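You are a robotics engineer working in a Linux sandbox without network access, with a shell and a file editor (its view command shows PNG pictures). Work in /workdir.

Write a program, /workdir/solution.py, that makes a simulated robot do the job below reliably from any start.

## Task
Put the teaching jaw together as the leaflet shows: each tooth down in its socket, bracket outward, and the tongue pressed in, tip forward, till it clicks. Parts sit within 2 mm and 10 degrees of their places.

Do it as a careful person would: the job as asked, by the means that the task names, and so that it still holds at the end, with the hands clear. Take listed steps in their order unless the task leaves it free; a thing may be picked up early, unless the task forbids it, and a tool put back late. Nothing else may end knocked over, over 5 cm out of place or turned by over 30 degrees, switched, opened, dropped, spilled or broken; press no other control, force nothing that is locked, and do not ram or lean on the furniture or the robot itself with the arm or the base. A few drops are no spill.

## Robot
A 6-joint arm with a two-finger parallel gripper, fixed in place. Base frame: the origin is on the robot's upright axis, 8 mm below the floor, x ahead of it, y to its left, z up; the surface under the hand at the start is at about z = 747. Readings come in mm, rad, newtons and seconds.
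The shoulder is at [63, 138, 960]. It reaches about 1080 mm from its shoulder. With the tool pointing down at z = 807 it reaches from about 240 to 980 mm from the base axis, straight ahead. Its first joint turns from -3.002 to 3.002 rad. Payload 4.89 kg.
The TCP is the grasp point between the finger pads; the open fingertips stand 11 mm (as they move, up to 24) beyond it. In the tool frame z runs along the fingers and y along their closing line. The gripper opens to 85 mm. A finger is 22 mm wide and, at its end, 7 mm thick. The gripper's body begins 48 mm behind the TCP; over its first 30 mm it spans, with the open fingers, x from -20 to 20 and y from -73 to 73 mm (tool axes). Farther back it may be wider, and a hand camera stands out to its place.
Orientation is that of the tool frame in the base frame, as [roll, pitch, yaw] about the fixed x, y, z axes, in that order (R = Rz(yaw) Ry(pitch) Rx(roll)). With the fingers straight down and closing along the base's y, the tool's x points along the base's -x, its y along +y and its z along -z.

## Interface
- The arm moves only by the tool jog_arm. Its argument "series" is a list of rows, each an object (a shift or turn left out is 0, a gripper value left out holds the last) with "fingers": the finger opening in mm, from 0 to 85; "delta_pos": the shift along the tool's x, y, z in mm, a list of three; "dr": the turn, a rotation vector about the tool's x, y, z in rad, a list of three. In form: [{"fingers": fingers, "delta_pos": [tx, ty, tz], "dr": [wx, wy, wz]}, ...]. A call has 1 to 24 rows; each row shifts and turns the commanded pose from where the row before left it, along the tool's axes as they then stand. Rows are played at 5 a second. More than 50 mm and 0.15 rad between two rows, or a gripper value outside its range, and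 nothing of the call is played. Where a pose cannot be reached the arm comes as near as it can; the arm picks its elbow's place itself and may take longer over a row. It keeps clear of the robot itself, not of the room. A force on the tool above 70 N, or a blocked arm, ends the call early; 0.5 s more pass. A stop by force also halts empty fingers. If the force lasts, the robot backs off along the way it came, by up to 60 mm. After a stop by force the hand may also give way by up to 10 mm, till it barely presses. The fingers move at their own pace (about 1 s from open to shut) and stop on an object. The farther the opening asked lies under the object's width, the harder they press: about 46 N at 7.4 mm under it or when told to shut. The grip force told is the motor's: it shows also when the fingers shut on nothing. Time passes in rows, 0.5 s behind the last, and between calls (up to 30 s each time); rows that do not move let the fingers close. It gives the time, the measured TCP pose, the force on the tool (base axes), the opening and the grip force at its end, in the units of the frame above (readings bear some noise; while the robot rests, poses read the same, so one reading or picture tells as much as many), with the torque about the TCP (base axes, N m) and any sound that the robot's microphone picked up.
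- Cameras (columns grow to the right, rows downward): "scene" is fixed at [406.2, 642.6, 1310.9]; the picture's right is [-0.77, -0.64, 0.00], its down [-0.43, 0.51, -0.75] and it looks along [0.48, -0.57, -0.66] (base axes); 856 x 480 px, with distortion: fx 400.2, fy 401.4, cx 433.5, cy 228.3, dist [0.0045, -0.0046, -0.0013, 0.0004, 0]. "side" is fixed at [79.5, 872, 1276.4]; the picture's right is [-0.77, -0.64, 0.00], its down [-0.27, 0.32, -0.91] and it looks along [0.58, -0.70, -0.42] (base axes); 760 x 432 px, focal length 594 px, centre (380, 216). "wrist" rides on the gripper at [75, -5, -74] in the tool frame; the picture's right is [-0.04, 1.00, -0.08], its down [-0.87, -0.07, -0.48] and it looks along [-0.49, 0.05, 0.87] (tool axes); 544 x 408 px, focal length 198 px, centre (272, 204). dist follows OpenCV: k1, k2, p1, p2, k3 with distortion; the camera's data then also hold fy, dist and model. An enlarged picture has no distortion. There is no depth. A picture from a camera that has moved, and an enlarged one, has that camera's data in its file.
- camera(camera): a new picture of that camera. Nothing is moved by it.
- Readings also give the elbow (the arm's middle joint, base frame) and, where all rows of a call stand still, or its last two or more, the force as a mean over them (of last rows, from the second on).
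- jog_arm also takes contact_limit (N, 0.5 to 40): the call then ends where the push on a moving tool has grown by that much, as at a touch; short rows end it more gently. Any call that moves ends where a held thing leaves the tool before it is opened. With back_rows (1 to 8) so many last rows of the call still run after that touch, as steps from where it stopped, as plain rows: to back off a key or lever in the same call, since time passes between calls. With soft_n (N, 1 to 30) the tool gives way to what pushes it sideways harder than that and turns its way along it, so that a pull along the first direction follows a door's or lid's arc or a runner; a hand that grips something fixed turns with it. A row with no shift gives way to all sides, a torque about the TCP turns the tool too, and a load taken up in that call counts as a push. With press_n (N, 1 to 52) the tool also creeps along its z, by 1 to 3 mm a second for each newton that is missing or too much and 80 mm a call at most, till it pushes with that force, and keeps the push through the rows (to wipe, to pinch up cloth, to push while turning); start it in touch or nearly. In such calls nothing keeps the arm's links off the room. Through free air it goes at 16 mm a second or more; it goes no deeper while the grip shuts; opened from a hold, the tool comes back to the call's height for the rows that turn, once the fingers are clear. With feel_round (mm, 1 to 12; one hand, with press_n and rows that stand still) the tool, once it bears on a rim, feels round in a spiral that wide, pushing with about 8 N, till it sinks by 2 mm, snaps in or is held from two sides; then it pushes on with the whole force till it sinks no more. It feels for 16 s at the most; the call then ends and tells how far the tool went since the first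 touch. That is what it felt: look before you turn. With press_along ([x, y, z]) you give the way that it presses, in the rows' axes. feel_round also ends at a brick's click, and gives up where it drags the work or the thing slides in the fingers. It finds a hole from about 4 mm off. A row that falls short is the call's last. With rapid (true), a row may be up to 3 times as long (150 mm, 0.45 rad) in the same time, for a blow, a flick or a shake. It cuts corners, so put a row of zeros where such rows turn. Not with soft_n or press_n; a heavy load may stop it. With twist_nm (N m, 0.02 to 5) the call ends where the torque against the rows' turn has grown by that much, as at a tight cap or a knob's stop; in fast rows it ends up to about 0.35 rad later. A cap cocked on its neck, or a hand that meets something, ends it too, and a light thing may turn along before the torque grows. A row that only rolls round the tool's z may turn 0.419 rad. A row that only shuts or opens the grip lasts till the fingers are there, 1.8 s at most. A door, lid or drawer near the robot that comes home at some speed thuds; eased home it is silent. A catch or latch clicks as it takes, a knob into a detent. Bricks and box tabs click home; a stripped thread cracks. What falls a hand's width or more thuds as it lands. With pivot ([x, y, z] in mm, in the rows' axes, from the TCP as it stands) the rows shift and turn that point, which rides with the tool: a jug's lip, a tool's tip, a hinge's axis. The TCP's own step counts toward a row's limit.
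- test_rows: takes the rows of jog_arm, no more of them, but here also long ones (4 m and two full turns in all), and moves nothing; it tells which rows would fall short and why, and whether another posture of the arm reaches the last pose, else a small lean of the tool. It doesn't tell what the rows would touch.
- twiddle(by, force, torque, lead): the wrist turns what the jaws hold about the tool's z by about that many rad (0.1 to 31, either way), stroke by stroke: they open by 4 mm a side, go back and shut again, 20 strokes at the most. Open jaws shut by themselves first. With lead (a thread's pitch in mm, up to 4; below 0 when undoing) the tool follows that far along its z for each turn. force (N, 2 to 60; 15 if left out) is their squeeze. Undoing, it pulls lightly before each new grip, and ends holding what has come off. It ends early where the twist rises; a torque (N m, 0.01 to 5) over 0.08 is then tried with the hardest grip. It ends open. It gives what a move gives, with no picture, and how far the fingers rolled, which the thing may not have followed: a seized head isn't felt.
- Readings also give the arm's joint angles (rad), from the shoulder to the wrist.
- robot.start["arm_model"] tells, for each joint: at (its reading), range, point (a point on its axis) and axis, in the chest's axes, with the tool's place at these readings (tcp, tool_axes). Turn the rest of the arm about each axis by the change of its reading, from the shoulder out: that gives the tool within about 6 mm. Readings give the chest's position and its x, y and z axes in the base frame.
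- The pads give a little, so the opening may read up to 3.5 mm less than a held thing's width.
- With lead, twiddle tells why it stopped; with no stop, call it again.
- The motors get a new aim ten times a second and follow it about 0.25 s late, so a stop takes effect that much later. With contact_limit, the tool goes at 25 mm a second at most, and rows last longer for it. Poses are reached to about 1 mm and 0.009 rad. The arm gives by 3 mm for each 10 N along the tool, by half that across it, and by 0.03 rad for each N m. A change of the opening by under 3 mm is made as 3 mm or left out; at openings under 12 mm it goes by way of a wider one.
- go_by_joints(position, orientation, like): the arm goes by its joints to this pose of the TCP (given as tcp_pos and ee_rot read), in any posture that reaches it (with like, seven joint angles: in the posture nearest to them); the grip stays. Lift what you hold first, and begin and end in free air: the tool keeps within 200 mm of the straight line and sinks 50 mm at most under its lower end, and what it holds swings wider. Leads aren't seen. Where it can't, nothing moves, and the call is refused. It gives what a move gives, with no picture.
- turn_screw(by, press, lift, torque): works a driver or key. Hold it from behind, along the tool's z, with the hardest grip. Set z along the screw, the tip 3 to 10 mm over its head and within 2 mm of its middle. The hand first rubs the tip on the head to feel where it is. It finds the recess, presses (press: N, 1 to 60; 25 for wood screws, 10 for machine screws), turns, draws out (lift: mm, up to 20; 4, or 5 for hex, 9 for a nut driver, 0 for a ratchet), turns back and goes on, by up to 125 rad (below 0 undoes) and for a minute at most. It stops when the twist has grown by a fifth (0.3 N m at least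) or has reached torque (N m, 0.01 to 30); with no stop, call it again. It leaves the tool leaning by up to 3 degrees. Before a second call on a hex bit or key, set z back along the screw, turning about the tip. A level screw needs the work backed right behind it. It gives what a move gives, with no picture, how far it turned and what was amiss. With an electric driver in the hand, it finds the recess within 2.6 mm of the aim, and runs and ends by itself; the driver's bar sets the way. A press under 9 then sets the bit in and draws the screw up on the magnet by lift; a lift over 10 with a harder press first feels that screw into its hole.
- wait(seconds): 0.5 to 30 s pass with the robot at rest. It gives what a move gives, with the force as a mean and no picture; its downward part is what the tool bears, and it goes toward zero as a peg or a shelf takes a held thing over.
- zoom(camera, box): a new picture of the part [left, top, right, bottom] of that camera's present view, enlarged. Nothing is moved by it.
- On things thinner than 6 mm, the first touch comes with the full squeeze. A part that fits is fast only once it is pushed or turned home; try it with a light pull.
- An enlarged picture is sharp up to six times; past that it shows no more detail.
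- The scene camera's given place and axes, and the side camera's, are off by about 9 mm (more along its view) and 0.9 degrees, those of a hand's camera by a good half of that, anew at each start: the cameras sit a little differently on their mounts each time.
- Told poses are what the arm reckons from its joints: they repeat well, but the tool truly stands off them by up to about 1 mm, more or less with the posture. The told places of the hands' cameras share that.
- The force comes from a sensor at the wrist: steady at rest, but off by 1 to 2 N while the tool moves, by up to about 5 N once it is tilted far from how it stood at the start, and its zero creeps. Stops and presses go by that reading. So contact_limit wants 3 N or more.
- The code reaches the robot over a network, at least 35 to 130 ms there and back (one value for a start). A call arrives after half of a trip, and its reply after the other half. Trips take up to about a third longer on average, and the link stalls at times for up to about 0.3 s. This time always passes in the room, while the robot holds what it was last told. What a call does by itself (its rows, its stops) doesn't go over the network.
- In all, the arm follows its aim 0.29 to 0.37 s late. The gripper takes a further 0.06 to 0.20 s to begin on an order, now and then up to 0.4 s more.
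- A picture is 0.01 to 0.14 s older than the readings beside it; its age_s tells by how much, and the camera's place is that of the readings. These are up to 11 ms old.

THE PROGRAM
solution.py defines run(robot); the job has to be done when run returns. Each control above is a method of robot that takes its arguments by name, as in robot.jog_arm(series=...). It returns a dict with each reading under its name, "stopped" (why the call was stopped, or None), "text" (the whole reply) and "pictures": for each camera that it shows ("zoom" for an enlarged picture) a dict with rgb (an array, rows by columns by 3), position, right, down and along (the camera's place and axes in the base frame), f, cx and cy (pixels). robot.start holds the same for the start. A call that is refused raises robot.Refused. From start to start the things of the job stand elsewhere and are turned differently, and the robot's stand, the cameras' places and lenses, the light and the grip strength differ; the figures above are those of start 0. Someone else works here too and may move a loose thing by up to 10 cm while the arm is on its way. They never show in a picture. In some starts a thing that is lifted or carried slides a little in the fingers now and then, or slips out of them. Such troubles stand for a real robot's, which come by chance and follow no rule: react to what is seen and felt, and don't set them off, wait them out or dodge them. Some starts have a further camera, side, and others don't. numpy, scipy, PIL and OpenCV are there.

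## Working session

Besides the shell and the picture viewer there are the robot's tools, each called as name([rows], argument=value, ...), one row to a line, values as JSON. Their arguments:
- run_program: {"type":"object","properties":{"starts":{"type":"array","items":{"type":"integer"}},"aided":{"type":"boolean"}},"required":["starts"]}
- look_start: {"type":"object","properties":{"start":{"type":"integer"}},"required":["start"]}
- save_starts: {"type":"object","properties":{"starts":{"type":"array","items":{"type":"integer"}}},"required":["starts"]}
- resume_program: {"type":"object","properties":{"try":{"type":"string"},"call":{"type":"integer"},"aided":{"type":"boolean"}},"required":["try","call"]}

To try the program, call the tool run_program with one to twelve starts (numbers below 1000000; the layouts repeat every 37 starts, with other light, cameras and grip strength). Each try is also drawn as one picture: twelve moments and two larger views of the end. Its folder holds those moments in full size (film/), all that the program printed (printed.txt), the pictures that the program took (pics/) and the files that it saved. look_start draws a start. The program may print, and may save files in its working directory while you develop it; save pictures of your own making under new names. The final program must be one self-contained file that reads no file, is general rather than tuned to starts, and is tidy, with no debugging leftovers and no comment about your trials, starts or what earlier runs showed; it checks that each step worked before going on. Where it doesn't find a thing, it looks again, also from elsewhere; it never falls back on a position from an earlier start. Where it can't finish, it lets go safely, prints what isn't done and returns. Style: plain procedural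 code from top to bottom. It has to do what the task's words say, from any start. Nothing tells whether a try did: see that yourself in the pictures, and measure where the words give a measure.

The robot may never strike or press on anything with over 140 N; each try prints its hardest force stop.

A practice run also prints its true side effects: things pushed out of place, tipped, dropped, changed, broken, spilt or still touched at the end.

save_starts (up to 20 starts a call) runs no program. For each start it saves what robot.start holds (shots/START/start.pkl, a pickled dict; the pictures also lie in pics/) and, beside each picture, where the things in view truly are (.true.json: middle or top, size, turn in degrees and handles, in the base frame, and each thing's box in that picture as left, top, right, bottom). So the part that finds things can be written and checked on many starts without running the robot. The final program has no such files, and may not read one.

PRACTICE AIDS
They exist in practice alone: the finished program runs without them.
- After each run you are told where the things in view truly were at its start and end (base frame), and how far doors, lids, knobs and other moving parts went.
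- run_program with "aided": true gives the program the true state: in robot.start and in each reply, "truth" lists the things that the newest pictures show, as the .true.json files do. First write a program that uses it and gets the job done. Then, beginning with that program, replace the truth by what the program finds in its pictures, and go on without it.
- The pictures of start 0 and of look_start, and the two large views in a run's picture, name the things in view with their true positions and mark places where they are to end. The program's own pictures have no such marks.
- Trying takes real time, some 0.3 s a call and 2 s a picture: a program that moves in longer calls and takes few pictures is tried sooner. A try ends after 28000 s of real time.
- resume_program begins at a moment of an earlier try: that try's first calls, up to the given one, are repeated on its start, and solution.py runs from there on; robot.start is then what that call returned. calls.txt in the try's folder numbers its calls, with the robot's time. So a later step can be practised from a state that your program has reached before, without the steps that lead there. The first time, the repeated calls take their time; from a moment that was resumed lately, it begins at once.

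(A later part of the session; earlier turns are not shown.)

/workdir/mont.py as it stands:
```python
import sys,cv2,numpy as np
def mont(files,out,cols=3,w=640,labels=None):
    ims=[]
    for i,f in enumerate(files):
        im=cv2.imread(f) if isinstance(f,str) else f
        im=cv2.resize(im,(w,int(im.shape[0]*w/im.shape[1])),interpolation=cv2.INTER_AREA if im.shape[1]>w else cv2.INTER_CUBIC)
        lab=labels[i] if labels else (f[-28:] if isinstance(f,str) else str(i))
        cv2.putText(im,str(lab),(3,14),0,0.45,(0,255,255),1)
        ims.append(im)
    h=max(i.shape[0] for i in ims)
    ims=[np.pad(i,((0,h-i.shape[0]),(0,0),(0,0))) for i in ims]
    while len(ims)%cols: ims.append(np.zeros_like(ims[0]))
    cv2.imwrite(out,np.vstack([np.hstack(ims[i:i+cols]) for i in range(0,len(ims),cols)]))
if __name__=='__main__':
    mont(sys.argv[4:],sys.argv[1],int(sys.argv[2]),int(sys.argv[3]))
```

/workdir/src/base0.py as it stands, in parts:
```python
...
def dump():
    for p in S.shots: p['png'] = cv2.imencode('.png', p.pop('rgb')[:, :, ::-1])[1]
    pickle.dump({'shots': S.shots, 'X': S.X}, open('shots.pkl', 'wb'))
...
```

run_program(starts=[12,14,15,21,22,28,13,18,16,33], aided=true)

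```text
start 12: the program ran to its end; ended at 89 s after 64 calls; force stops 0; side effects: none; picture: runs/007_start12/film.png
truly, at the start (base frame, mm): teaching jaw middle [770.0, 234.0, 766.0], turned -96.0 degrees; incisor middle [597.0, 413.0, 746.0], turned -115.0 degrees; incisor middle [808.0, 591.0, 746.0], turned 1.0 degrees; incisor middle [587.0, 110.0, 746.0], turned 168.0 degrees; incisor middle [796.0, 1.0, 777.0], turned -117.0 degrees; canine tooth middle [800.0, 501.0, 779.0], turned 108.0 degrees; canine tooth middle [711.0, -14.0, 779.0], turned 54.0 degrees; premolar middle [743.0, 483.0, 777.0], turned 89.0 degrees; premolar middle [663.0, -66.0, 748.0], turned 170.0 degrees; premolar middle [819.0, 442.0, 775.0], turned 112.0 degrees; premolar middle [787.0, 94.0, 748.0], turned -50.0 degrees; large molar middle [580.0, 340.0, 766.0], turned 67.0 degrees; large molar middle [760.0, -49.0, 774.0], turned 54.0 degrees; small molar middle [748.0, 36.0, 774.0], turned -36.0 degrees; small molar middle [762.0, 424.0, 774.0], turned -162.0 degrees; model tongue middle [808.0, -90.0, 783.0], turned -36.0 degrees
truly, at the end (base frame, mm): teaching jaw middle [770.0, 234.0, 766.0], turned -96.0 degrees; incisor middle [597.0, 413.0, 746.0], turned -115.0 degrees; incisor middle [808.0, 591.0, 746.0], turned 1.0 degrees; incisor middle [587.0, 110.0, 746.0], turned 168.0 degrees; incisor middle [796.0, 1.0, 777.0], turned -117.0 degrees; canine tooth middle [800.0, 501.0, 779.0], turned 108.0 degrees; canine tooth middle [711.0, -14.0, 779.0], turned 54.0 degrees; premolar middle [743.0, 483.0, 777.0], turned 89.0 degrees; premolar middle [663.0, -66.0, 748.0], turned 170.0 degrees; premolar middle [819.0, 442.0, 775.0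], turned 112.0 degrees; premolar middle [787.0, 94.0, 748.0], turned -50.0 degrees; large molar middle [580.0, 340.0, 766.0], turned 67.0 degrees; large molar middle [760.0, -49.0, 774.0], turned 54.0 degrees; small molar middle [748.0, 36.0, 774.0], turned -36.0 degrees; small molar middle [762.0, 424.0, 774.0], turned -162.0 degrees; model tongue middle [808.0, -90.0, 783.0], turned -36.0 degrees

start 14: the program ran to its end; ended at 93 s after 68 calls; force stops 0; side effects: none; picture: runs/007_start14/film.png
truly, at the start (base frame, mm): teaching jaw middle [716.0, 288.0, 754.0], turned -92.0 degrees; incisor middle [668.0, 466.0, 736.0], turned -31.0 degrees; incisor middle [814.0, 595.0, 763.0], turned 85.0 degrees; incisor middle [646.0, -7.0, 736.0], turned 28.0 degrees; incisor middle [770.0, 119.0, 763.0], turned -101.0 degrees; canine tooth middle [761.0, 597.0, 766.0], turned -85.0 degrees; canine tooth middle [702.0, 81.0, 767.0], turned -136.0 degrees; premolar middle [707.0, 599.0, 764.0], turned -112.0 degrees; premolar middle [578.0, 150.0, 738.0], turned 98.0 degrees; premolar middle [758.0, 541.0, 764.0], turned -109.0 degrees; premolar middle [877.0, 178.0, 738.0], turned 84.0 degrees; large molar middle [653.0, 601.0, 761.0], turned 88.0 degrees; large molar middle [754.0, 66.0, 762.0], turned -16.0 degrees; small molar middle [718.0, 134.0, 761.0], turned -87.0 degrees; small molar middle [705.0, 543.0, 762.0], turned -111.0 degrees; model tongue middle [807.0, 47.0, 769.0], turned 164.0 degrees
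truly, at the end (base frame, mm): teaching jaw middle [716.0, 288.0, 754.0], turned -92.0 degrees; incisor middle [668.0, 466.0, 736.0], turned -31.0 degrees; incisor middle [814.0, 595.0, 763.0], turned 85.0 degrees; incisor middle [646.0, -7.0, 736.0], turned 28.0 degrees; incisor middle [770.0, 119.0, 763.0], turned -101.0 degrees; canine tooth middle [761.0, 597.0, 766.0], turned -85.0 degrees; canine tooth middle [702.0, 81.0, 767.0], turned -136.0 degrees; premolar middle [707.0, 599.0, 764.0], turned -112.0 degrees; premolar middle [578.0, 150.0, 738.0], turned 98.0 degrees; premolar middle [758.0, 541.0, 764.0], turned -109.0 degrees; premolar middle [877.0, 178.0, 738.0], turned 84.0 degrees; large molar middle [653.0, 601.0, 761.0], turned 88.0 degrees; large molar middle [754.0, 66.0, 762.0], turned -16.0 degrees; small molar middle [718.0, 134.0, 761.0], turned -87.0 degrees; small molar middle [705.0, 543.0, 762.0], turned -111.0 degrees; model tongue middle [807.0, 47.0, 769.0], turned 164.0 degrees

start 15: the program ran to its end; ended at 82 s after 69 calls; force stops 0; side effects: none; picture: runs/007_start15/film.png
truly, at the start (base frame, mm): teaching jaw middle [707.0, 364.0, 762.0], turned -102.0 degrees; incisor middle [890.0, 665.0, 742.0], turned -26.0 degrees; incisor middle [800.0, 743.0, 742.0], turned -51.0 degrees; incisor middle [555.0, 204.0, 742.0], turned 114.0 degrees; incisor middle [737.0, 167.0, 772.0], turned 91.0 degrees; canine tooth middle [756.0, 643.0, 775.0], turned -125.0 degrees; canine tooth middle [672.0, 114.0, 775.0], turned 88.0 degrees; premolar middle [700.0, 659.0, 770.0], turned 74.0 degrees; premolar middle [542.0, 312.0, 745.0], turned 180.0 degrees; premolar middle [740.0, 585.0, 770.0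], turned 74.0 degrees; premolar middle [851.0, 253.0, 745.0], turned 102.0 degrees; large molar middle [520.0, 509.0, 762.0], turned 30.0 degrees; large molar middle [730.0, 107.0, 771.0], turned -7.0 degrees; small molar middle [679.0, 174.0, 769.0], turned -89.0 degrees; small molar middle [683.0, 601.0, 770.0], turned 84.0 degrees; model tongue middle [790.0, 96.0, 778.0], turned 175.0 degrees
truly, at the end (base frame, mm): teaching jaw middle [707.0, 364.0, 762.0], turned -102.0 degrees; incisor middle [890.0, 665.0, 742.0], turned -26.0 degrees; incisor middle [800.0, 743.0, 742.0], turned -51.0 degrees; incisor middle [555.0, 204.0, 742.0], turned 114.0 degrees; incisor middle [737.0, 167.0, 772.0], turned 91.0 degrees; canine tooth middle [756.0, 643.0, 775.0], turned -125.0 degrees; canine tooth middle [672.0, 114.0, 775.0], turned 88.0 degrees; premolar middle [700.0, 659.0, 770.0], turned 74.0 degrees; premolar middle [542.0, 312.0, 745.0], turned 180.0 degrees; premolar middle [740.0, 585.0, 770.0], turned 74.0 degrees; premolar middle [851.0, 253.0, 745.0], turned 102.0 degrees; large molar middle [520.0, 509.0, 762.0], turned 30.0 degrees; large molar middle [730.0, 107.0, 771.0], turned -7.0 degrees; small molar middle [679.0, 174.0, 769.0], turned -89.0 degrees; small molar middle [683.0, 601.0, 770.0], turned 84.0 degrees; model tongue middle [790.0, 96.0, 778.0], turned 175.0 degrees

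start 21: the program ran to its end; ended at 85 s after 68 calls; force stops 0; side effects: none; picture: runs/007_start21/film.png
truly, at the start (base frame, mm): teaching jaw middle [680.0, 313.0, 774.0], turned -90.0 degrees; incisor middle [530.0, 469.0, 754.0], turned 76.0 degrees; incisor middle [754.0, 645.0, 754.0], turned 61.0 degrees; incisor middle [563.0, 213.0, 754.0], turned -105.0 degrees; incisor middle [739.0, 97.0, 784.0], turned 88.0 degrees; canine tooth middle [756.0, 562.0, 788.0], turned -58.0 degrees; canine tooth middle [680.0, 37.0, 787.0], turned 89.0 degrees; premolar middle [698.0, 556.0, 783.0], turned 104.0 degrees; premolar middle [626.0, 174.0, 757.0], turned 83.0 degrees; premolar middle [762.0, 502.0, 783.0], turned 96.0 degrees; premolar middle [853.0, 92.0, 757.0], turned 62.0 degrees; large molar middle [549.0, 385.0, 774.0], turned 23.0 degrees; large molar middle [739.0, 37.0, 783.0], turned 112.0 degrees; small molar middle [681.0, 98.0, 782.0], turned -2.0 degrees; small molar middle [704.0, 496.0, 782.0], turned -174.0 degrees; model tongue middle [800.0, 32.0, 791.0], turned 179.0 degrees
truly, at the end (base frame, mm): teaching jaw middle [680.0, 313.0, 774.0], turned -90.0 degrees; incisor middle [530.0, 469.0, 754.0], turned 76.0 degrees; incisor middle [754.0, 645.0, 754.0], turned 61.0 degrees; incisor middle [563.0, 213.0, 754.0], turned -105.0 degrees; incisor middle [739.0, 97.0, 784.0], turned 88.0 degrees; canine tooth middle [756.0, 562.0, 788.0], turned -58.0 degrees; canine tooth middle [680.0, 37.0, 787.0], turned 89.0 degrees; premolar middle [698.0, 556.0, 783.0], turned 104.0 degrees; premolar middle [626.0, 174.0, 757.0], turned 83.0 degrees; premolar middle [762.0, 502.0, 783.0], turned 96.0 degrees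; premolar middle [853.0, 92.0, 757.0], turned 62.0 degrees; large molar middle [464.0, 396.0, 762.0], turned 21.0 degrees; large molar middle [739.0, 37.0, 783.0], turned 112.0 degrees; small molar middle [681.0, 98.0, 782.0], turned -2.0 degrees; small molar middle [704.0, 496.0, 782.0], turned -174.0 degrees; model tongue middle [800.0, 32.0, 791.0], turned 179.0 degrees

start 22: the program ran to its end; ended at 71 s after 56 calls; force stops 0; side effects: none; picture: runs/007_start22/film.png
truly, at the start (base frame, mm): teaching jaw middle [608.0, 358.0, 773.0], turned -96.0 degrees; incisor middle [510.0, 508.0, 783.0], turned -77.0 degrees; incisor middle [663.0, 689.0, 753.0], turned -39.0 degrees; incisor middle [470.0, 171.0, 753.0], turned -42.0 degrees; incisor middle [664.0, 110.0, 783.0], turned 115.0 degrees; canine tooth middle [618.0, 589.0, 788.0], turned -53.0 degrees; canine tooth middle [637.0, 28.0, 786.0], turned 121.0 degrees; premolar middle [559.0, 579.0, 782.0], turned -77.0 degrees; premolar middle [547.0, 170.0, 755.0], turned 150.0 degrees; premolar middle [629.0, 528.0, 784.0], turned -61.0 degrees; premolar middle [771.0, 184.0, 755.0], turned -102.0 degrees; large molar middle [431.0, 404.0, 773.0], turned -51.0 degrees; large molar middle [691.0, 54.0, 781.0], turned 115.0 degrees; small molar middle [610.0, 85.0, 780.0], turned 115.0 degrees; small molar middle [570.0, 518.0, 781.0], turned -74.0 degrees; model tongue middle [750.0, 77.0, 790.0], turned 27.0 degrees
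truly, at the end (base frame, mm): teaching jaw middle [608.0, 358.0, 773.0], turned -96.0 degrees; incisor middle [510.0, 508.0, 783.0], turned -77.0 degrees; incisor middle [663.0, 689.0, 753.0], turned -39.0 degrees; incisor middle [470.0, 171.0, 753.0], turned -42.0 degrees; incisor middle [664.0, 110.0, 783.0], turned 115.0 degrees; canine tooth middle [618.0, 589.0, 788.0], turned -53.0 degrees; canine tooth middle [637.0, 28.0, 786.0], turned 121.0 degrees; premolar middle [559.0, 579.0, 782.0], turned -77.0 degrees; premolar middle [547.0, 170.0, 755.0], turned 150.0 degrees; premolar middle [629.0, 528.0, 784.0], turned -61.0 degrees; premolar middle [771.0, 184.0, 755.0], turned -102.0 degrees; large molar middle [431.0, 404.0, 773.0], turned -51.0 degrees; large molar middle [691.0, 54.0, 781.0], turned 115.0 degrees; small molar middle [610.0, 85.0, 780.0], turned 115.0 degrees; small molar middle [570.0, 518.0, 781.0], turned -74.0 degrees; model tongue middle [750.0, 77.0, 790.0], turned 27.0 degrees

start 28: the program ran to its end; ended at 102 s after 71 calls; force stops 0; side effects: none; picture: runs/007_start28/film.png
truly, at the start (base frame, mm): teaching jaw middle [741.0, 300.0, 756.0], turned -92.0 degrees; incisor middle [742.0, 442.0, 737.0], turned 126.0 degrees; incisor middle [871.0, 569.0, 766.0], turned -87.0 degrees; incisor middle [641.0, 152.0, 738.0], turned -180.0 degrees; incisor middle [806.0, 92.0, 767.0], turned 107.0 degrees; canine tooth middle [815.0, 571.0, 769.0], turned -65.0 degrees; canine tooth middle [757.0, 27.0, 770.0], turned 109.0 degrees; premolar middle [758.0, 573.0, 765.0], turned -84.0 degrees; premolar middle [906.0, -46.0, 740.0], turned -176.0 degrees; premolar middle [812.0, 513.0, 765.0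], turned 88.0 degrees; premolar middle [864.0, 158.0, 740.0], turned -26.0 degrees; large molar middle [629.0, 506.0, 756.0], turned 173.0 degrees; large molar middle [813.0, 33.0, 765.0], turned 104.0 degrees; small molar middle [750.0, 85.0, 764.0], turned -173.0 degrees; small molar middle [756.0, 515.0, 764.0], turned -78.0 degrees; model tongue middle [873.0, 37.0, 772.0], turned -173.0 degrees
truly, at the end (base frame, mm): teaching jaw middle [741.0, 300.0, 756.0], turned -92.0 degrees; incisor middle [742.0, 442.0, 737.0], turned 126.0 degrees; incisor middle [871.0, 569.0, 766.0], turned -87.0 degrees; incisor middle [641.0, 152.0, 738.0], turned -180.0 degrees; incisor middle [806.0, 92.0, 767.0], turned 107.0 degrees; canine tooth middle [815.0, 571.0, 769.0], turned -65.0 degrees; canine tooth middle [757.0, 27.0, 770.0], turned 109.0 degrees; premolar middle [758.0, 573.0, 765.0], turned -84.0 degrees; premolar middle [812.0, 513.0, 765.0], turned 88.0 degrees; premolar middle [864.0, 158.0, 740.0], turned -26.0 degrees; large molar middle [629.0, 506.0, 756.0], turned 173.0 degrees; large molar middle [813.0, 33.0, 765.0], turned 104.0 degrees; small molar middle [750.0, 85.0, 764.0], turned -173.0 degrees; small molar middle [756.0, 515.0, 764.0], turned -78.0 degrees; model tongue middle [873.0, 37.0, 772.0], turned -173.0 degrees; blue tooth rack middle [785.0, 543.0, 748.0], turned -92.0 degrees

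start 13: the program ran to its end; ended at 77 s after 60 calls; force stops 0; side effects: none; picture: runs/007_start13/film.png
truly, at the start (base frame, mm): teaching jaw middle [757.0, 207.0, 767.0], turned -101.0 degrees; incisor middle [800.0, 333.0, 749.0], turned 178.0 degrees; incisor middle [876.0, 474.0, 776.0], turned 92.0 degrees; incisor middle [664.0, -74.0, 777.0], turned 79.0 degrees; incisor middle [778.0, -24.0, 776.0], turned -96.0 degrees; canine tooth middle [820.0, 473.0, 780.0], turned -117.0 degrees; canine tooth middle [719.0, -77.0, 779.0], turned 86.0 degrees; premolar middle [765.0, 471.0, 776.0], turned -80.0 degrees; premolar middle [643.0, 115.0, 751.0], turned -129.0 degrees; premolar middle [822.0, 416.0, 775.0], turned 92.0 degrees; premolar middle [917.0, 19.0, 751.0], turned 78.0 degrees; large molar middle [639.0, 358.0, 767.0], turned -99.0 degrees; large molar middle [775.0, -81.0, 776.0], turned 105.0 degrees; small molar middle [723.0, -21.0, 774.0], turned 176.0 degrees; small molar middle [767.0, 414.0, 775.0], turned -112.0 degrees; model tongue middle [833.0, -88.0, 782.0], turned 177.0 degrees
truly, at the end (base frame, mm): teaching jaw middle [757.0, 207.0, 767.0], turned -101.0 degrees; incisor middle [800.0, 333.0, 749.0], turned 178.0 degrees; incisor middle [876.0, 474.0, 776.0], turned 92.0 degrees; incisor middle [664.0, -74.0, 777.0], turned 79.0 degrees; incisor middle [778.0, -24.0, 776.0], turned -96.0 degrees; canine tooth middle [820.0, 473.0, 780.0], turned -117.0 degrees; canine tooth middle [719.0, -77.0, 779.0], turned 86.0 degrees; premolar middle [765.0, 471.0, 776.0], turned -80.0 degrees; premolar middle [643.0, 115.0, 751.0], turned -129.0 degrees; premolar middle [822.0, 416.0, 775.0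], turned 92.0 degrees; premolar middle [917.0, 19.0, 751.0], turned 78.0 degrees; large molar middle [639.0, 358.0, 767.0], turned -99.0 degrees; large molar middle [775.0, -81.0, 776.0], turned 105.0 degrees; small molar middle [723.0, -21.0, 774.0], turned 176.0 degrees; small molar middle [767.0, 414.0, 775.0], turned -112.0 degrees; model tongue middle [833.0, -88.0, 782.0], turned 177.0 degrees

start 18: the program ran to its end; ended at 86 s after 65 calls; force stops 0; side effects: none; picture: runs/007_start18/film.png
truly, at the start (base frame, mm): teaching jaw middle [681.0, 301.0, 774.0], turned -95.0 degrees; incisor middle [658.0, 447.0, 754.0], turned -7.0 degrees; incisor middle [676.0, 657.0, 754.0], turned -139.0 degrees; incisor middle [568.0, 185.0, 754.0], turned 47.0 degrees; incisor middle [752.0, 96.0, 785.0], turned 80.0 degrees; canine tooth middle [741.0, 580.0, 787.0], turned 91.0 degrees; canine tooth middle [675.0, 55.0, 788.0], turned 85.0 degrees; premolar middle [681.0, 579.0, 783.0], turned 85.0 degrees; premolar middle [899.0, 68.0, 756.0], turned 127.0 degrees; premolar middle [742.0, 518.0, 784.0], turned 118.0 degrees; premolar middle [803.0, 290.0, 756.0], turned -15.0 degrees; large molar middle [520.0, 481.0, 774.0], turned 97.0 degrees; large molar middle [732.0, 36.0, 782.0], turned 72.0 degrees; small molar middle [695.0, 114.0, 782.0], turned -115.0 degrees; small molar middle [682.0, 517.0, 781.0], turned 91.0 degrees; model tongue middle [791.0, 13.0, 791.0], turned 162.0 degrees
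truly, at the end (base frame, mm): teaching jaw middle [681.0, 301.0, 774.0], turned -95.0 degrees; incisor middle [658.0, 447.0, 754.0], turned -7.0 degrees; incisor middle [676.0, 657.0, 754.0], turned -139.0 degrees; incisor middle [568.0, 185.0, 754.0], turned 47.0 degrees; incisor middle [752.0, 96.0, 785.0], turned 80.0 degrees; canine tooth middle [741.0, 580.0, 787.0], turned 91.0 degrees; canine tooth middle [675.0, 55.0, 788.0], turned 85.0 degrees; premolar middle [681.0, 579.0, 783.0], turned 85.0 degrees; premolar middle [899.0, 68.0, 756.0], turned 127.0 degrees; premolar middle [742.0, 518.0, 784.0], turned 118.0 degrees; premolar middle [803.0, 290.0, 756.0], turned -15.0 degrees; large molar middle [520.0, 481.0, 774.0], turned 97.0 degrees; large molar middle [732.0, 36.0, 782.0], turned 72.0 degrees; small molar middle [695.0, 114.0, 782.0], turned -115.0 degrees; small molar middle [682.0, 517.0, 781.0], turned 91.0 degrees; model tongue middle [791.0, 13.0, 791.0], turned 162.0 degrees

start 16: the program ran to its end; ended at 90 s after 65 calls; force stops 0; side effects: none; picture: runs/007_start16/film.png
truly, at the start (base frame, mm): teaching jaw middle [727.0, 231.0, 771.0], turned 164.0 degrees; incisor middle [938.0, 525.0, 752.0], turned -81.0 degrees; incisor middle [744.0, 575.0, 752.0], turned 22.0 degrees; incisor middle [926.0, -24.0, 754.0], turned 115.0 degrees; incisor middle [739.0, 17.0, 781.0], turned -73.0 degrees; canine tooth middle [788.0, 501.0, 783.0], turned -91.0 degrees; canine tooth middle [694.0, -50.0, 784.0], turned 123.0 degrees; premolar middle [732.0, 502.0, 779.0], turned 89.0 degrees; premolar middle [585.0, 99.0, 754.0], turned 97.0 degrees; premolar middle [787.0, 443.0, 779.0], turned 89.0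 degrees; premolar middle [792.0, 38.0, 779.0], turned -84.0 degrees; large molar middle [676.0, 504.0, 778.0], turned 89.0 degrees; large molar middle [750.0, -41.0, 778.0], turned 100.0 degrees; small molar middle [684.0, 7.0, 778.0], turned 11.0 degrees; small molar middle [731.0, 444.0, 778.0], turned 96.0 degrees; model tongue middle [808.0, -33.0, 787.0], turned 10.0 degrees
truly, at the end (base frame, mm): teaching jaw middle [727.0, 231.0, 771.0], turned 164.0 degrees; incisor middle [938.0, 525.0, 752.0], turned -81.0 degrees; incisor middle [744.0, 575.0, 752.0], turned 22.0 degrees; incisor middle [926.0, -24.0, 754.0], turned 115.0 degrees; incisor middle [739.0, 17.0, 781.0], turned -73.0 degrees; canine tooth middle [788.0, 501.0, 783.0], turned -91.0 degrees; canine tooth middle [694.0, -50.0, 784.0], turned 123.0 degrees; premolar middle [732.0, 502.0, 779.0], turned 89.0 degrees; premolar middle [585.0, 99.0, 754.0], turned 97.0 degrees; premolar middle [787.0, 443.0, 779.0], turned 89.0 degrees; premolar middle [792.0, 38.0, 779.0], turned -84.0 degrees; large molar middle [676.0, 504.0, 778.0], turned 89.0 degrees; large molar middle [750.0, -41.0, 778.0], turned 100.0 degrees; small molar middle [684.0, 7.0, 778.0], turned 11.0 degrees; small molar middle [731.0, 444.0, 778.0], turned 96.0 degrees; model tongue middle [808.0, -33.0, 787.0], turned 10.0 degrees

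start 33: the program ran to its end; ended at 88 s after 65 calls; force stops 0; side effects: none; picture: runs/007_start33/film.png
truly, at the start (base frame, mm): teaching jaw middle [680.0, 280.0, 756.0], turned 84.0 degrees; incisor middle [902.0, 464.0, 737.0], turned -25.0 degrees; incisor middle [691.0, 661.0, 738.0], turned -102.0 degrees; incisor middle [540.0, 117.0, 738.0], turned 10.0 degrees; incisor middle [757.0, 83.0, 765.0], turned 90.0 degrees; canine tooth middle [735.0, 549.0, 769.0], turned 87.0 degrees; canine tooth middle [699.0, 24.0, 769.0], turned -63.0 degrees; premolar middle [680.0, 563.0, 764.0], turned -99.0 degrees; premolar middle [647.0, -66.0, 739.0], turned -80.0 degrees; premolar middle [721.0, 492.0, 766.0], turned 89.0 degrees; premolar middle [872.0, 192.0, 739.0], turned 99.0 degrees; large molar middle [624.0, 576.0, 766.0], turned -83.0 degrees; large molar middle [756.0, 24.0, 764.0], turned 99.0 degrees; small molar middle [699.0, 84.0, 764.0], turned -180.0 degrees; small molar middle [666.0, 505.0, 765.0], turned 99.0 degrees; model tongue middle [817.0, 20.0, 772.0], turned 180.0 degrees
truly, at the end (base frame, mm): teaching jaw middle [680.0, 280.0, 756.0], turned 84.0 degrees; incisor middle [902.0, 464.0, 737.0], turned -25.0 degrees; incisor middle [691.0, 661.0, 738.0], turned -102.0 degrees; incisor middle [540.0, 117.0, 738.0], turned 10.0 degrees; incisor middle [757.0, 83.0, 765.0], turned 90.0 degrees; canine tooth middle [735.0, 549.0, 769.0], turned 87.0 degrees; canine tooth middle [699.0, 24.0, 769.0], turned -63.0 degrees; premolar middle [680.0, 563.0, 764.0], turned -99.0 degrees; premolar middle [647.0, -66.0, 739.0], turned -80.0 degrees; premolar middle [721.0, 492.0, 766.0], turned 89.0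 degrees; premolar middle [872.0, 192.0, 739.0], turned 99.0 degrees; large molar middle [624.0, 576.0, 766.0], turned -83.0 degrees; large molar middle [756.0, 24.0, 764.0], turned 99.0 degrees; small molar middle [699.0, 84.0, 764.0], turned -180.0 degrees; small molar middle [666.0, 505.0, 765.0], turned 99.0 degrees; model tongue middle [817.0, 20.0, 772.0], turned 180.0 degrees
```

```bash
cd /workdir; cat > sh.py <<'E'
import pickle,cv2,sys,glob,numpy as np
from mont import mont
def folder(run):
    a=str(run).split('_')
    return glob.glob(f'/workdir/runs/{int(a[0]):03d}_'+('start'+a[1] if len(a)>1 else '*'))[0]
def load(run):
    d=pickle.load(open(folder(run)+'/shots.pkl','rb'))
    for p in d['shots']: p['rgb']=cv2.imdecode(p['png'],1)[:,:,::-1].copy()
    return d
if __name__=='__main__':
    ims=[];labs=[]
    for r in sys.argv[1].split(','):
        d=load(r); idx=eval('list(np.r_['+sys.argv[2]+'])')
        ims+=[d['shots'][i]['rgb'][:,:,::-1].copy() for i in idx]; labs+=[f"{r} {i} {d['shots'][i].get('tag')}" for i in idx]
    mont(ims,sys.argv[5] if len(sys.argv)>5 else 'tmp/a.png',int(sys.argv[3]),int(sys.argv[4]),labs)
E
python3 sh.py 7_12,7_21,7_15,7_28 1,2,5,12,13,-1 6 320
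```

```text
(no output)
```

View /workdir/tmp/a.png

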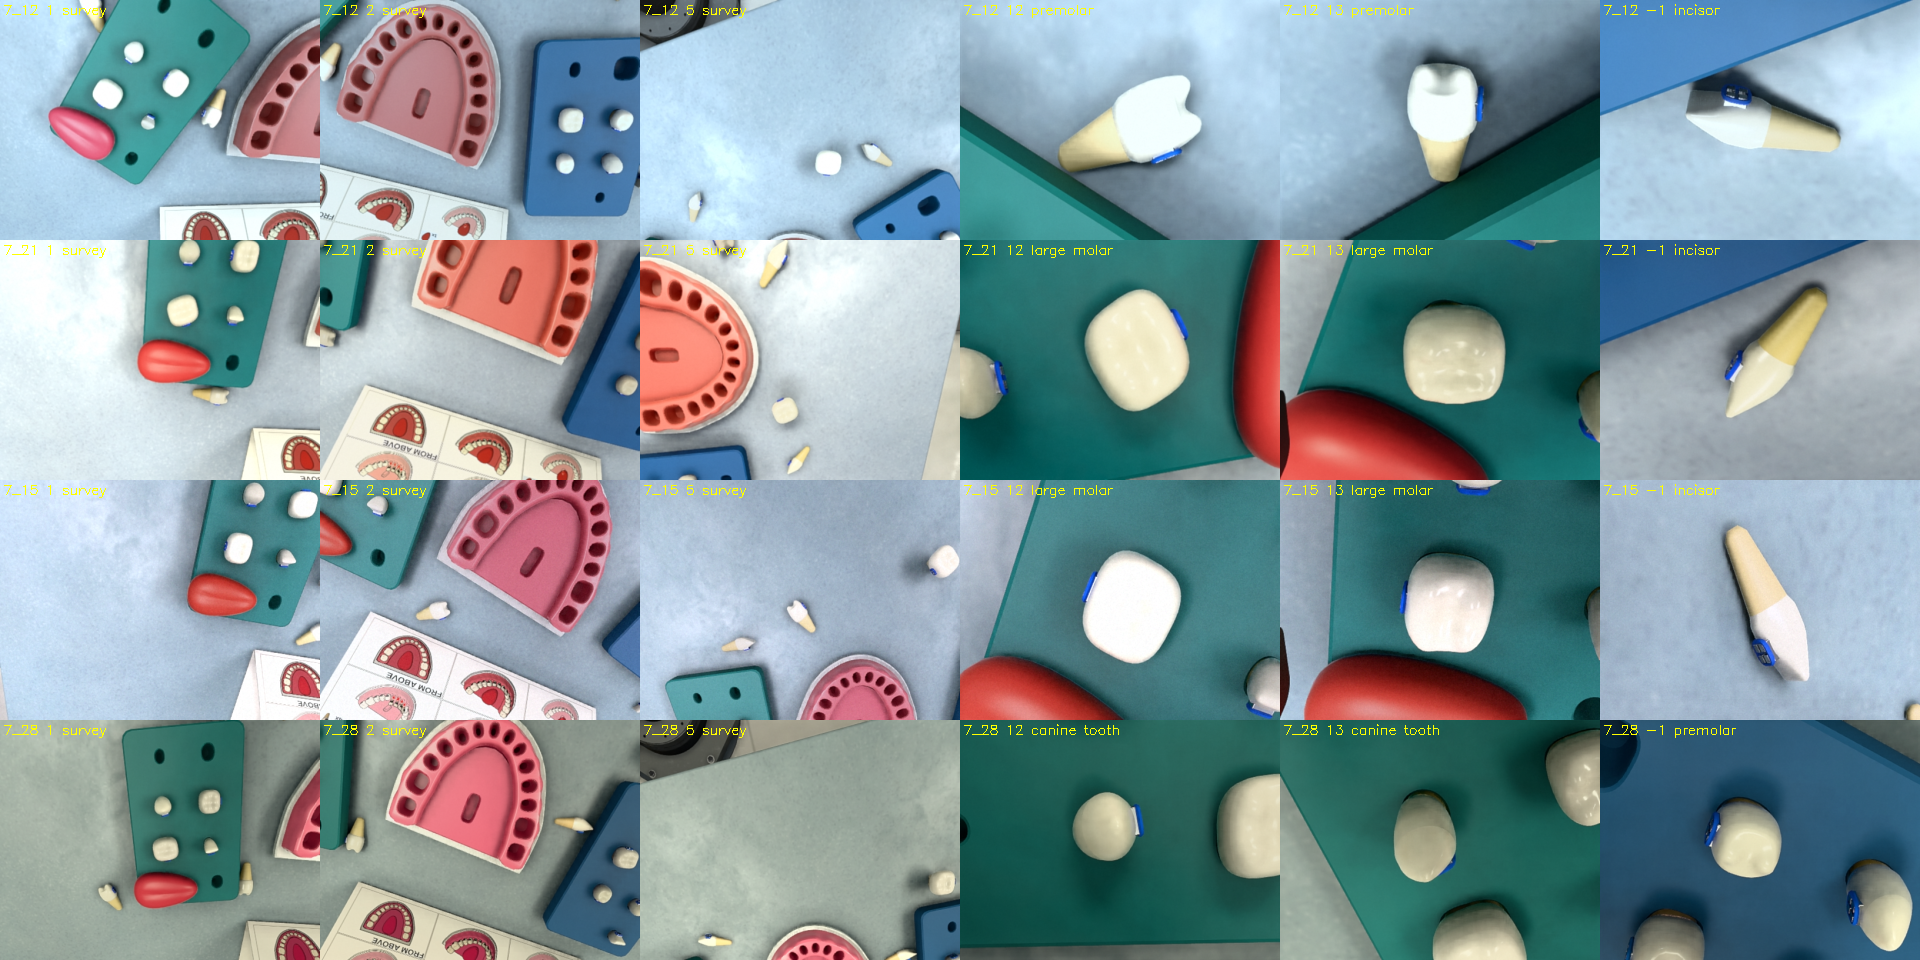

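```bash
cd /workdir; cat > src/p1_geom.py <<'E'
"""Put the teaching jaw together: the teeth from the back to the front, then the tongue.

The hand camera is calibrated on the jaw's sockets. Every part is then measured by fitting
its shape to pictures: where it rests, in the fingers, and at last in its seat.
Lengths are in mm, angles in rad, poses are 4 x 4 matrices in the base frame.
"""
from types import SimpleNamespace as Record

import cv2
import numpy as np
from scipy.optimize import least_squares
from scipy.spatial.transform import Rotation

S = Record()  # what is known of the robot and the table at present


# ---------------------------------------------------------------- geometry

UP = np.array([0.0, 0.0, 1.0])
DOWN = np.diag([-1.0, 1.0, -1.0])  # the tool's axes with the fingers straight down


def norm(v):
    return np.linalg.norm(v, axis=-1)


def unit(v):
    v = np.asarray(v, float)
    return v / np.maximum(norm(v), 1e-9)[..., None]


def wrap(angle):
    return (angle + np.pi) % (2 * np.pi) - np.pi


def heading(v):
    return np.arctan2(v[1], v[0])


def flat(angle):
    return np.array([np.cos(angle), np.sin(angle), 0.0])


def rot(v):
    v = np.array(v, float)
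    return cv2.Rodrigues(v)[0] if v.ndim == 1 else Rotation.from_rotvec(v).as_matrix()


def rot_x(angle):
    return rot(np.multiply.outer(angle, [1, 0, 0]))


def rot_y(angle):
    return rot(np.multiply.outer(angle, [0, 1, 0]))


def rot_z(angle):
    return rot(np.multiply.outer(angle, [0, 0, 1]))


def turn_of(R):
    return Rotation.from_matrix(R).as_rotvec()


def swing(a, b):
    """The least turn that takes direction a to direction b."""
    axis = np.cross(a, b)
    return rot(unit(axis) * np.arctan2(norm(axis), np.sum(a * b, -1))[..., None])


def pose(R, p):
    R, p = np.asarray(R), np.asarray(p)
    T = np.zeros(np.broadcast_shapes(R.shape[:-2], p.shape[:-1]) + (4, 4))
    T[..., :3, :3], T[..., :3, 3], T[..., 3, 3] = R, p, 1
    return T


def moved(T, shift):
    return pose(T[..., :3, :3], T[..., :3, 3] + shift)


def inv(T):
    return np.linalg.inv(T)


def apply(T, points):
    """Points given in the frame T (or in each of a stack of frames), in the outer frame."""
    shift = T[:3, 3] if T.ndim == 2 else T[:, None, :3, 3]
    return np.asarray(points, float) @ np.swapaxes(T[..., :3, :3], -1, -2) + shift


def oval(a, b, power, count=24):
    """A level ring of points between an ellipse (power 2) and a rectangle."""
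    t = np.linspace(0, 2 * np.pi, count, endpoint=False)
    r = (abs(np.cos(t)) ** power + abs(np.sin(t)) ** power) ** (-1 / power)
    return np.column_stack([a * r * np.cos(t), b * r * np.sin(t), 0 * t])


def grid(*axes):
    return np.stack(np.meshgrid(*axes, indexing="ij"), -1).reshape(-1, len(axes)).astype(float)


E
cat > src/v_tmp.py <<'E'
SOCKETS = [("incisor", 9.62, -70.70, 11.4, 7.0, 9.4, 2.2), ("incisor", 27.44, -63.40, 31.9, 7.0, 9.4, 2.2),
           ("canine", 43.84, -49.30, 47.4, 9.2, 10.9, 2.1), ("premolar", 57.67, -29.75, 60.0, 9.2, 11.3, 2.2),
           ("premolar", 67.74, -7.98, 69.5, 9.2, 11.3, 2.2), ("large molar", 76.12, 21.57, 78.3, 15.3, 14.25, 3.0),
           ("small molar", 80.45, 56.15, 87.1, 13.25, 12.6, 3.0)]
CHAMFER=1.23
def rims(inset=0,depth=0):
    return np.array([apply(pose(rot_z(sx*np.radians(an)),[sx*x,y,-depth]),oval(a-inset,b-inset,n)) for k,x,y,an,a,b,n in SOCKETS for sx in (1,-1)])
def camera_of(pic): return pic.told @ S.mount
def project(pic, points):
    C = camera_of(pic); c = (points - C[:3, 3]) @ C[:3, :3]
    return c[..., :2] / np.maximum(c[..., 2:], 5) * pic.f + pic.centre
def sample(image, uv):
    flat_uv = uv.reshape(-1, uv.shape[-2], 2).astype(np.float32)
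    out = cv2.remap(image, flat_uv, None, cv2.INTER_LINEAR, borderMode=cv2.BORDER_CONSTANT, borderValue=(np.nan,)*4)
    return out.reshape(uv.shape[:-1] + image.shape[2:])
def nudge(v): return pose(rot(v[3:6] / 500), v[:3])
def jaw_pose(j): return pose(rot_z(j[3] / 100) * j[4] / 100, j[:3])
def rim_shift(pic, J, reach):
    g = np.log(pic.rgb[:, :, 1] + np.float32(25))
    a, b = project(pic, apply(J, rims(2.5))).reshape(-1,2), project(pic, apply(J, rims(-1))).reshape(-1,2)
    k = pic.f / norm(camera_of(pic)[:3, 3] - J[:3, 3])
    shifts = grid(*[np.arange(-reach, reach + 0.1, 0.8) * k] * 2)[:, None]
    sc = np.nansum(np.clip(sample(g, b + shifts) - sample(g, a + shifts), -0.5, 0.5), 1)
    return shifts[sc.argmax(), 0]
def rim_edges(pic, J, reach, shift=0):
    P = rims(); o = project(pic, apply(J, P)) + shift; inn = project(pic, apply(J, rims(CHAMFER, CHAMFER))) + shift
    t = np.roll(o, -1, 1) - np.roll(o, 1, 1); n = unit(np.stack([-t[..., 1], t[..., 0]], -1))
    k = pic.f / norm(camera_of(pic)[:3, 3] - J[:3, 3]); ds = np.arange(-reach * k, reach * k, 0.2)
    g = cv2.GaussianBlur(np.log(pic.rgb[:, :, 1] + np.float32(25)), (0, 0), 0.6)
    def step(c): return sample(g, c[:, :, None] + (ds + 0.6)[:, None] * n[:, :, None]) - sample(g, c[:, :, None] + (ds - 0.6)[:, None] * n[:, :, None])
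    sep = np.sum((o - inn) * n, -1)
    sc = np.sqrt(abs(step(o))) + np.sqrt(np.maximum(step(inn), 0)) * (sep > 0)[..., None]
    ok = sc.max(-1) > 0.35
    return P[ok], (o + ds[sc.argmax(-1)][..., None] * n)[ok], n[ok]
def calibrate(pics, j):
    x = np.r_[np.zeros(6), j, np.zeros(3 * len(pics))]
    S.mount = np.eye(4)
    for it in range(4):
        J = jaw_pose(x[6:11])
        obs = [rim_edges(p, J, 1.5 if it < 2 else 0.8, rim_shift(p, J, 14 if it == 0 else 3) if it < 2 else 0) for p in pics]
        def misfit(x):
            S.mount = nudge(x[:6]); J = jaw_pose(x[6:11])
            e = np.concatenate([np.sum((project(p, apply(J, P) + d) - uv) * n, 1) for p, (P, uv, n), d in zip(pics, obs, x[11:].reshape(-1, 3))])
            return np.r_[e / (1 + (e / 0.7) ** 2) ** 0.25, x[:6] / 4, x[11:] / 0.2]
        r = least_squares(misfit, x, max_nfev=12); x = r.x; S.mount = nudge(x[:6])
    return x, np.std(r.fun), len(r.fun)
E
cat > dev.py <<'E'
import pickle,sys,time
for f in ('p1_geom','v_tmp'): exec(open(f'/workdir/src/{f}.py').read())
from sh import load,folder
from mont import mont
np.set_printoptions(precision=2,suppress=True,linewidth=190)
def topic(p):
    return Record(rgb=p['rgb'],f=p['f'],centre=np.array([p['cx']-0.5,p['cy']-0.5]),told=pose(np.column_stack([p['right'],p['down'],p['along']]),p['position']),tag=p.get('tag'),truth=p.get('truth'),target=p.get('target'),T=p.get('T'),opening=p.get('opening'))
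RUNS=['7_%d'%s for s in (12,14,15,21,22,28,13,18,16,33)]
E
cat > j3.py <<'E'
from dev import *
cal={}
for r in RUNS+['5','6']:
    pics=[topic(p) for p in load(r)['shots'] if p['tag']=='jaw']
    t=[t for t in pics[0].truth if t['name']=='teaching jaw'][0]
    t0=time.time()
    x,sd,n=calibrate(pics,[*t['centre'][:2],t['foot_top_z'][1],np.radians(t['yaw'])*100,t['size'][0]/2.24])
    J=jaw_pose(x[6:11]); cal[r]=(S.mount,J,x[10]/100)
    print(r,x[:6],apply(J,[0,-1.8,-25.9])-t['centre'],'%.1f %.1f %d'%(np.degrees(x[9]/100)-t['yaw'],x[10]*2.24,t['size'][0]),'%.2f'%sd,n,abs(x[11:]).max().round(2),'%.1fs'%(time.time()-t0))
pickle.dump(cal,open('cal.pkl','wb'))
E
python3 j3.py
```

```text
7_12 [-1.09 -4.84 -1.63  0.08 -1.5  -5.73] [ 0.57  0.16 -5.16] 0.6 225.8 224 0.42 1359 0.14 0.4s
7_14 [-1.39  2.1   0.54 -3.45 -0.24  1.17] [ 0.39  0.12 -2.63] -0.1 200.0 200 0.30 1362 0.19 0.3s
7_15 [-1.61 -1.76 -5.1  -2.94 -4.32 -1.64] [ 0.52  0.38 -0.46] -0.5 217.9 218 0.31 1360 0.06 0.4s
7_21 [-5.14  3.7   2.21  4.03 -0.91 -5.63] [ 0.77 -0.02 -0.98] 0.1 218.5 218 0.32 1334 0.17 0.4s
7_22 [ 2.07  0.08 11.64  3.68 -0.29  2.66] [0.17 0.05 1.22] 0.0 221.4 223 0.60 1301 0.3 0.4s
7_28 [4.66 4.24 4.71 3.16 1.45 1.13] [ 0.59 -0.32  1.9 ] -0.4 210.7 211 0.33 1362 0.35 0.4s
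7_13 [-0.12 -1.87  0.93 -1.87  1.89  1.61] [ 0.53 -0.23 -0.2 ] -0.2 206.2 206 0.26 1362 0.13 0.3s
7_18 [ 0.51 -0.73  6.02  2.5  -3.29 -0.73] [ 0.31 -0.38  1.05] 0.3 223.6 224 0.32 1265 0.29 0.3s
7_16 [-1.21  0.1  -4.41 -3.58  1.19  2.46] [-0.7  -0.17 -1.25] -0.0 209.9 209 0.24 1343 0.14 0.3s
7_33 [-4.2   1.03 -6.45  1.3  -1.05  7.  ] [-0.11 -0.31  2.6 ] -0.2 213.9 214 0.33 1321 0.2 0.3s
5 [-4.65 -1.29  3.21 -1.12 -0.62 -3.29] [0.16 0.43 0.54] -0.0 224.2 224 0.24 3209 0.19 0.9s
6 [ 0.97  4.67  2.28  0.47  0.29 -1.22] [ 0.36 -0.12  0.32] 0.0 226.1 224 0.31 2572 0.26 0.9s
```

```bash
cd /workdir; sed -i 's|x\[:6\] / 4, x\[11:\] / 0.2\]|x[:6] / 4, x[11:] / 0.2, (x[8]-j[2])/0.3, (x[10]-j[4])/0.15]|' src/v_tmp.py; sed -i "s|t\['foot_top_z'\]\[1\],np|(t['foot_top_z'][1]+t['centre'][2]+t['foot_top_z'][0]+t['size'][0]/224*51.8*1.5)/3,np|" j3.py; python3 j3.py | cut -c1-100; cat > c3.py <<'E'
from dev import *
cal=pickle.load(open('cal.pkl','rb'))
def ch(c): l=np.log(c+6.0); return np.array([l[0]-l[1],l[2]-l[1],c[1]])
rows=[]
for r in RUNS:
    S.mount,J,s=cal[r]; pics=[topic(p) for p in load(r)['shots']]
    H=np.zeros((300,380,3),np.uint8); 
    for p in pics[10:]:
        im=cv2.GaussianBlur(p.rgb,(0,0),1).reshape(-1,3)[::3]; l=np.log(im+6.0)
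        u=np.clip((l[:,0]-l[:,1])*125+190,0,379).astype(int); v=np.clip(200-(l[:,2]-l[:,1])*125,0,299).astype(int)
        cnt=np.zeros((300,380)); np.add.at(cnt,(v,u),1); k=cnt[v,u]>2
        H[v[k],u[k]]=np.clip(im[k]*(230/(im[k].max(1,keepdims=True)+1.)),0,255)
    H[200,::4]=90;H[::4,190]=90
    rows.append(H[:,:,::-1].copy())
    print(r,np.array([ch(np.median(p.rgb.reshape(-1,3),0)) for p in pics[:6]]).T.ravel())
mont(rows,'tmp/a.png',5,380,RUNS)
E
python3 c3.py
```

```text
7_12 [-0.8  -2.58 -4.82  0.62 -2.28 -3.71] [ 0.74  0.1  -0.07] 0.3 224.1 224 0.40 1361 0.11 0.4s
7_14 [-1.09  3.   -1.24 -3.76 -0.78  1.76] [ 0.43  0.13 -0.41] -0.2 199.9 200 0.30 1364 0.2 0.3s
7_15 [-1.57 -1.71 -5.24 -2.95 -4.4  -1.61] [ 0.51  0.38 -0.34] -0.5 218.0 218 0.31 1362 0.06 0.4s
7_21 [-5.12  4.06  1.68  4.05 -0.98 -5.69] [ 0.75 -0.03 -0.05] 0.1 218.2 218 0.33 1336 0.16 0.4s
7_22 [ 1.74 -0.25 11.44  4.01  0.71  1.98] [0.05 0.18 0.04] 0.1 222.6 223 0.58 1303 0.34 0.4s
7_28 [4.58 3.75 5.83 3.31 1.72 0.73] [ 0.57 -0.31  0.39] -0.3 210.9 211 0.33 1364 0.31 0.3s
7_13 [-0.11 -1.79  0.89 -1.89  1.87  1.69] [ 0.55 -0.23 -0.  ] -0.3 206.1 206 0.26 1364 0.14 0.3s
7_18 [ 0.52 -1.18  6.62  2.53 -3.15 -0.94] [ 0.29 -0.37  0.03] 0.4 223.9 224 0.32 1267 0.24 0.3s
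7_16 [-1.15  0.54 -4.98 -3.66  1.01  2.78] [-0.65 -0.2  -0.04] -0.1 209.4 209 0.25 1345 0.18 0.3s
7_33 [-4.42 -0.17 -4.17  1.33 -0.7   7.22] [-0.05 -0.32 -0.19] -0.2 214.0 214 0.34 1321 0.3 0.3s
5 [-4.69 -1.5   3.54 -1.14 -0.57 -3.33] [0.17 0.43 0.33] -0.0 224.0 224 0.24 3211 0.2 0.9s
6 [ 0.88  3.85  4.27  0.42  0.18 -1.1 ] [ 0.36 -0.12  0.42] -0.0 224.0 224 0.32 2574 0.25 0.8s
7_12 [ -0.16  -0.06   0.08  -0.16  -0.16  -0.16   0.1    0.08   0.19   0.1    0.09   0.1  201.   175.   137.   183.   205.   212.  ]
7_14 [ -0.15  -0.12  -0.07  -0.15  -0.14  -0.13  -0.04  -0.07  -0.04  -0.03  -0.03  -0.03 184.   193.   167.   182.   191.   181.  ]
7_15 [ -0.1   -0.09   0.03  -0.08  -0.1   -0.08   0.1    0.09   0.08   0.09   0.1    0.1  183.   211.   157.   171.   189.   180.  ]
7_21 [ -0.05  -0.04   0.13  -0.05  -0.06   0.     0.01  -0.01  -0.03   0.02   0.01   0.01 210.   226.   161.   181.   210.   207.  ]
7_22 [ -0.04  -0.02   0.06  -0.03  -0.01   0.06   0.16   0.14   0.11   0.15   0.17   0.15 121.   116.   112.   120.   105.   101.  ]
7_28 [ -0.07  -0.04   0.05  -0.07  -0.06  -0.06  -0.07  -0.07  -0.02  -0.07  -0.07  -0.06 157.   154.   134.   148.   161.   169.  ]
7_13 [ -0.12  -0.09  -0.05  -0.43  -0.12  -0.13   0.05   0.06   0.11   0.09   0.06   0.05 139.   139.   118.   129.   146.   135.  ]
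7_18 [ -0.01  -0.01   0.08  -0.03  -0.03   0.01   0.    -0.01   0.04   0.01   0.01   0.02 156.   156.   135.   143.   147.   153.  ]
7_16 [ -0.04   0.06  -0.01  -0.13  -0.08  -0.04   0.18   0.18   0.17   0.2    0.16   0.17 109.   108.   114.   119.   117.   106.  ]
7_33 [ -0.01   0.     0.03  -0.02  -0.01   0.03  -0.05  -0.05  -0.05  -0.05  -0.06  -0.05 123.   126.   136.   155.   135.   128.  ]
```

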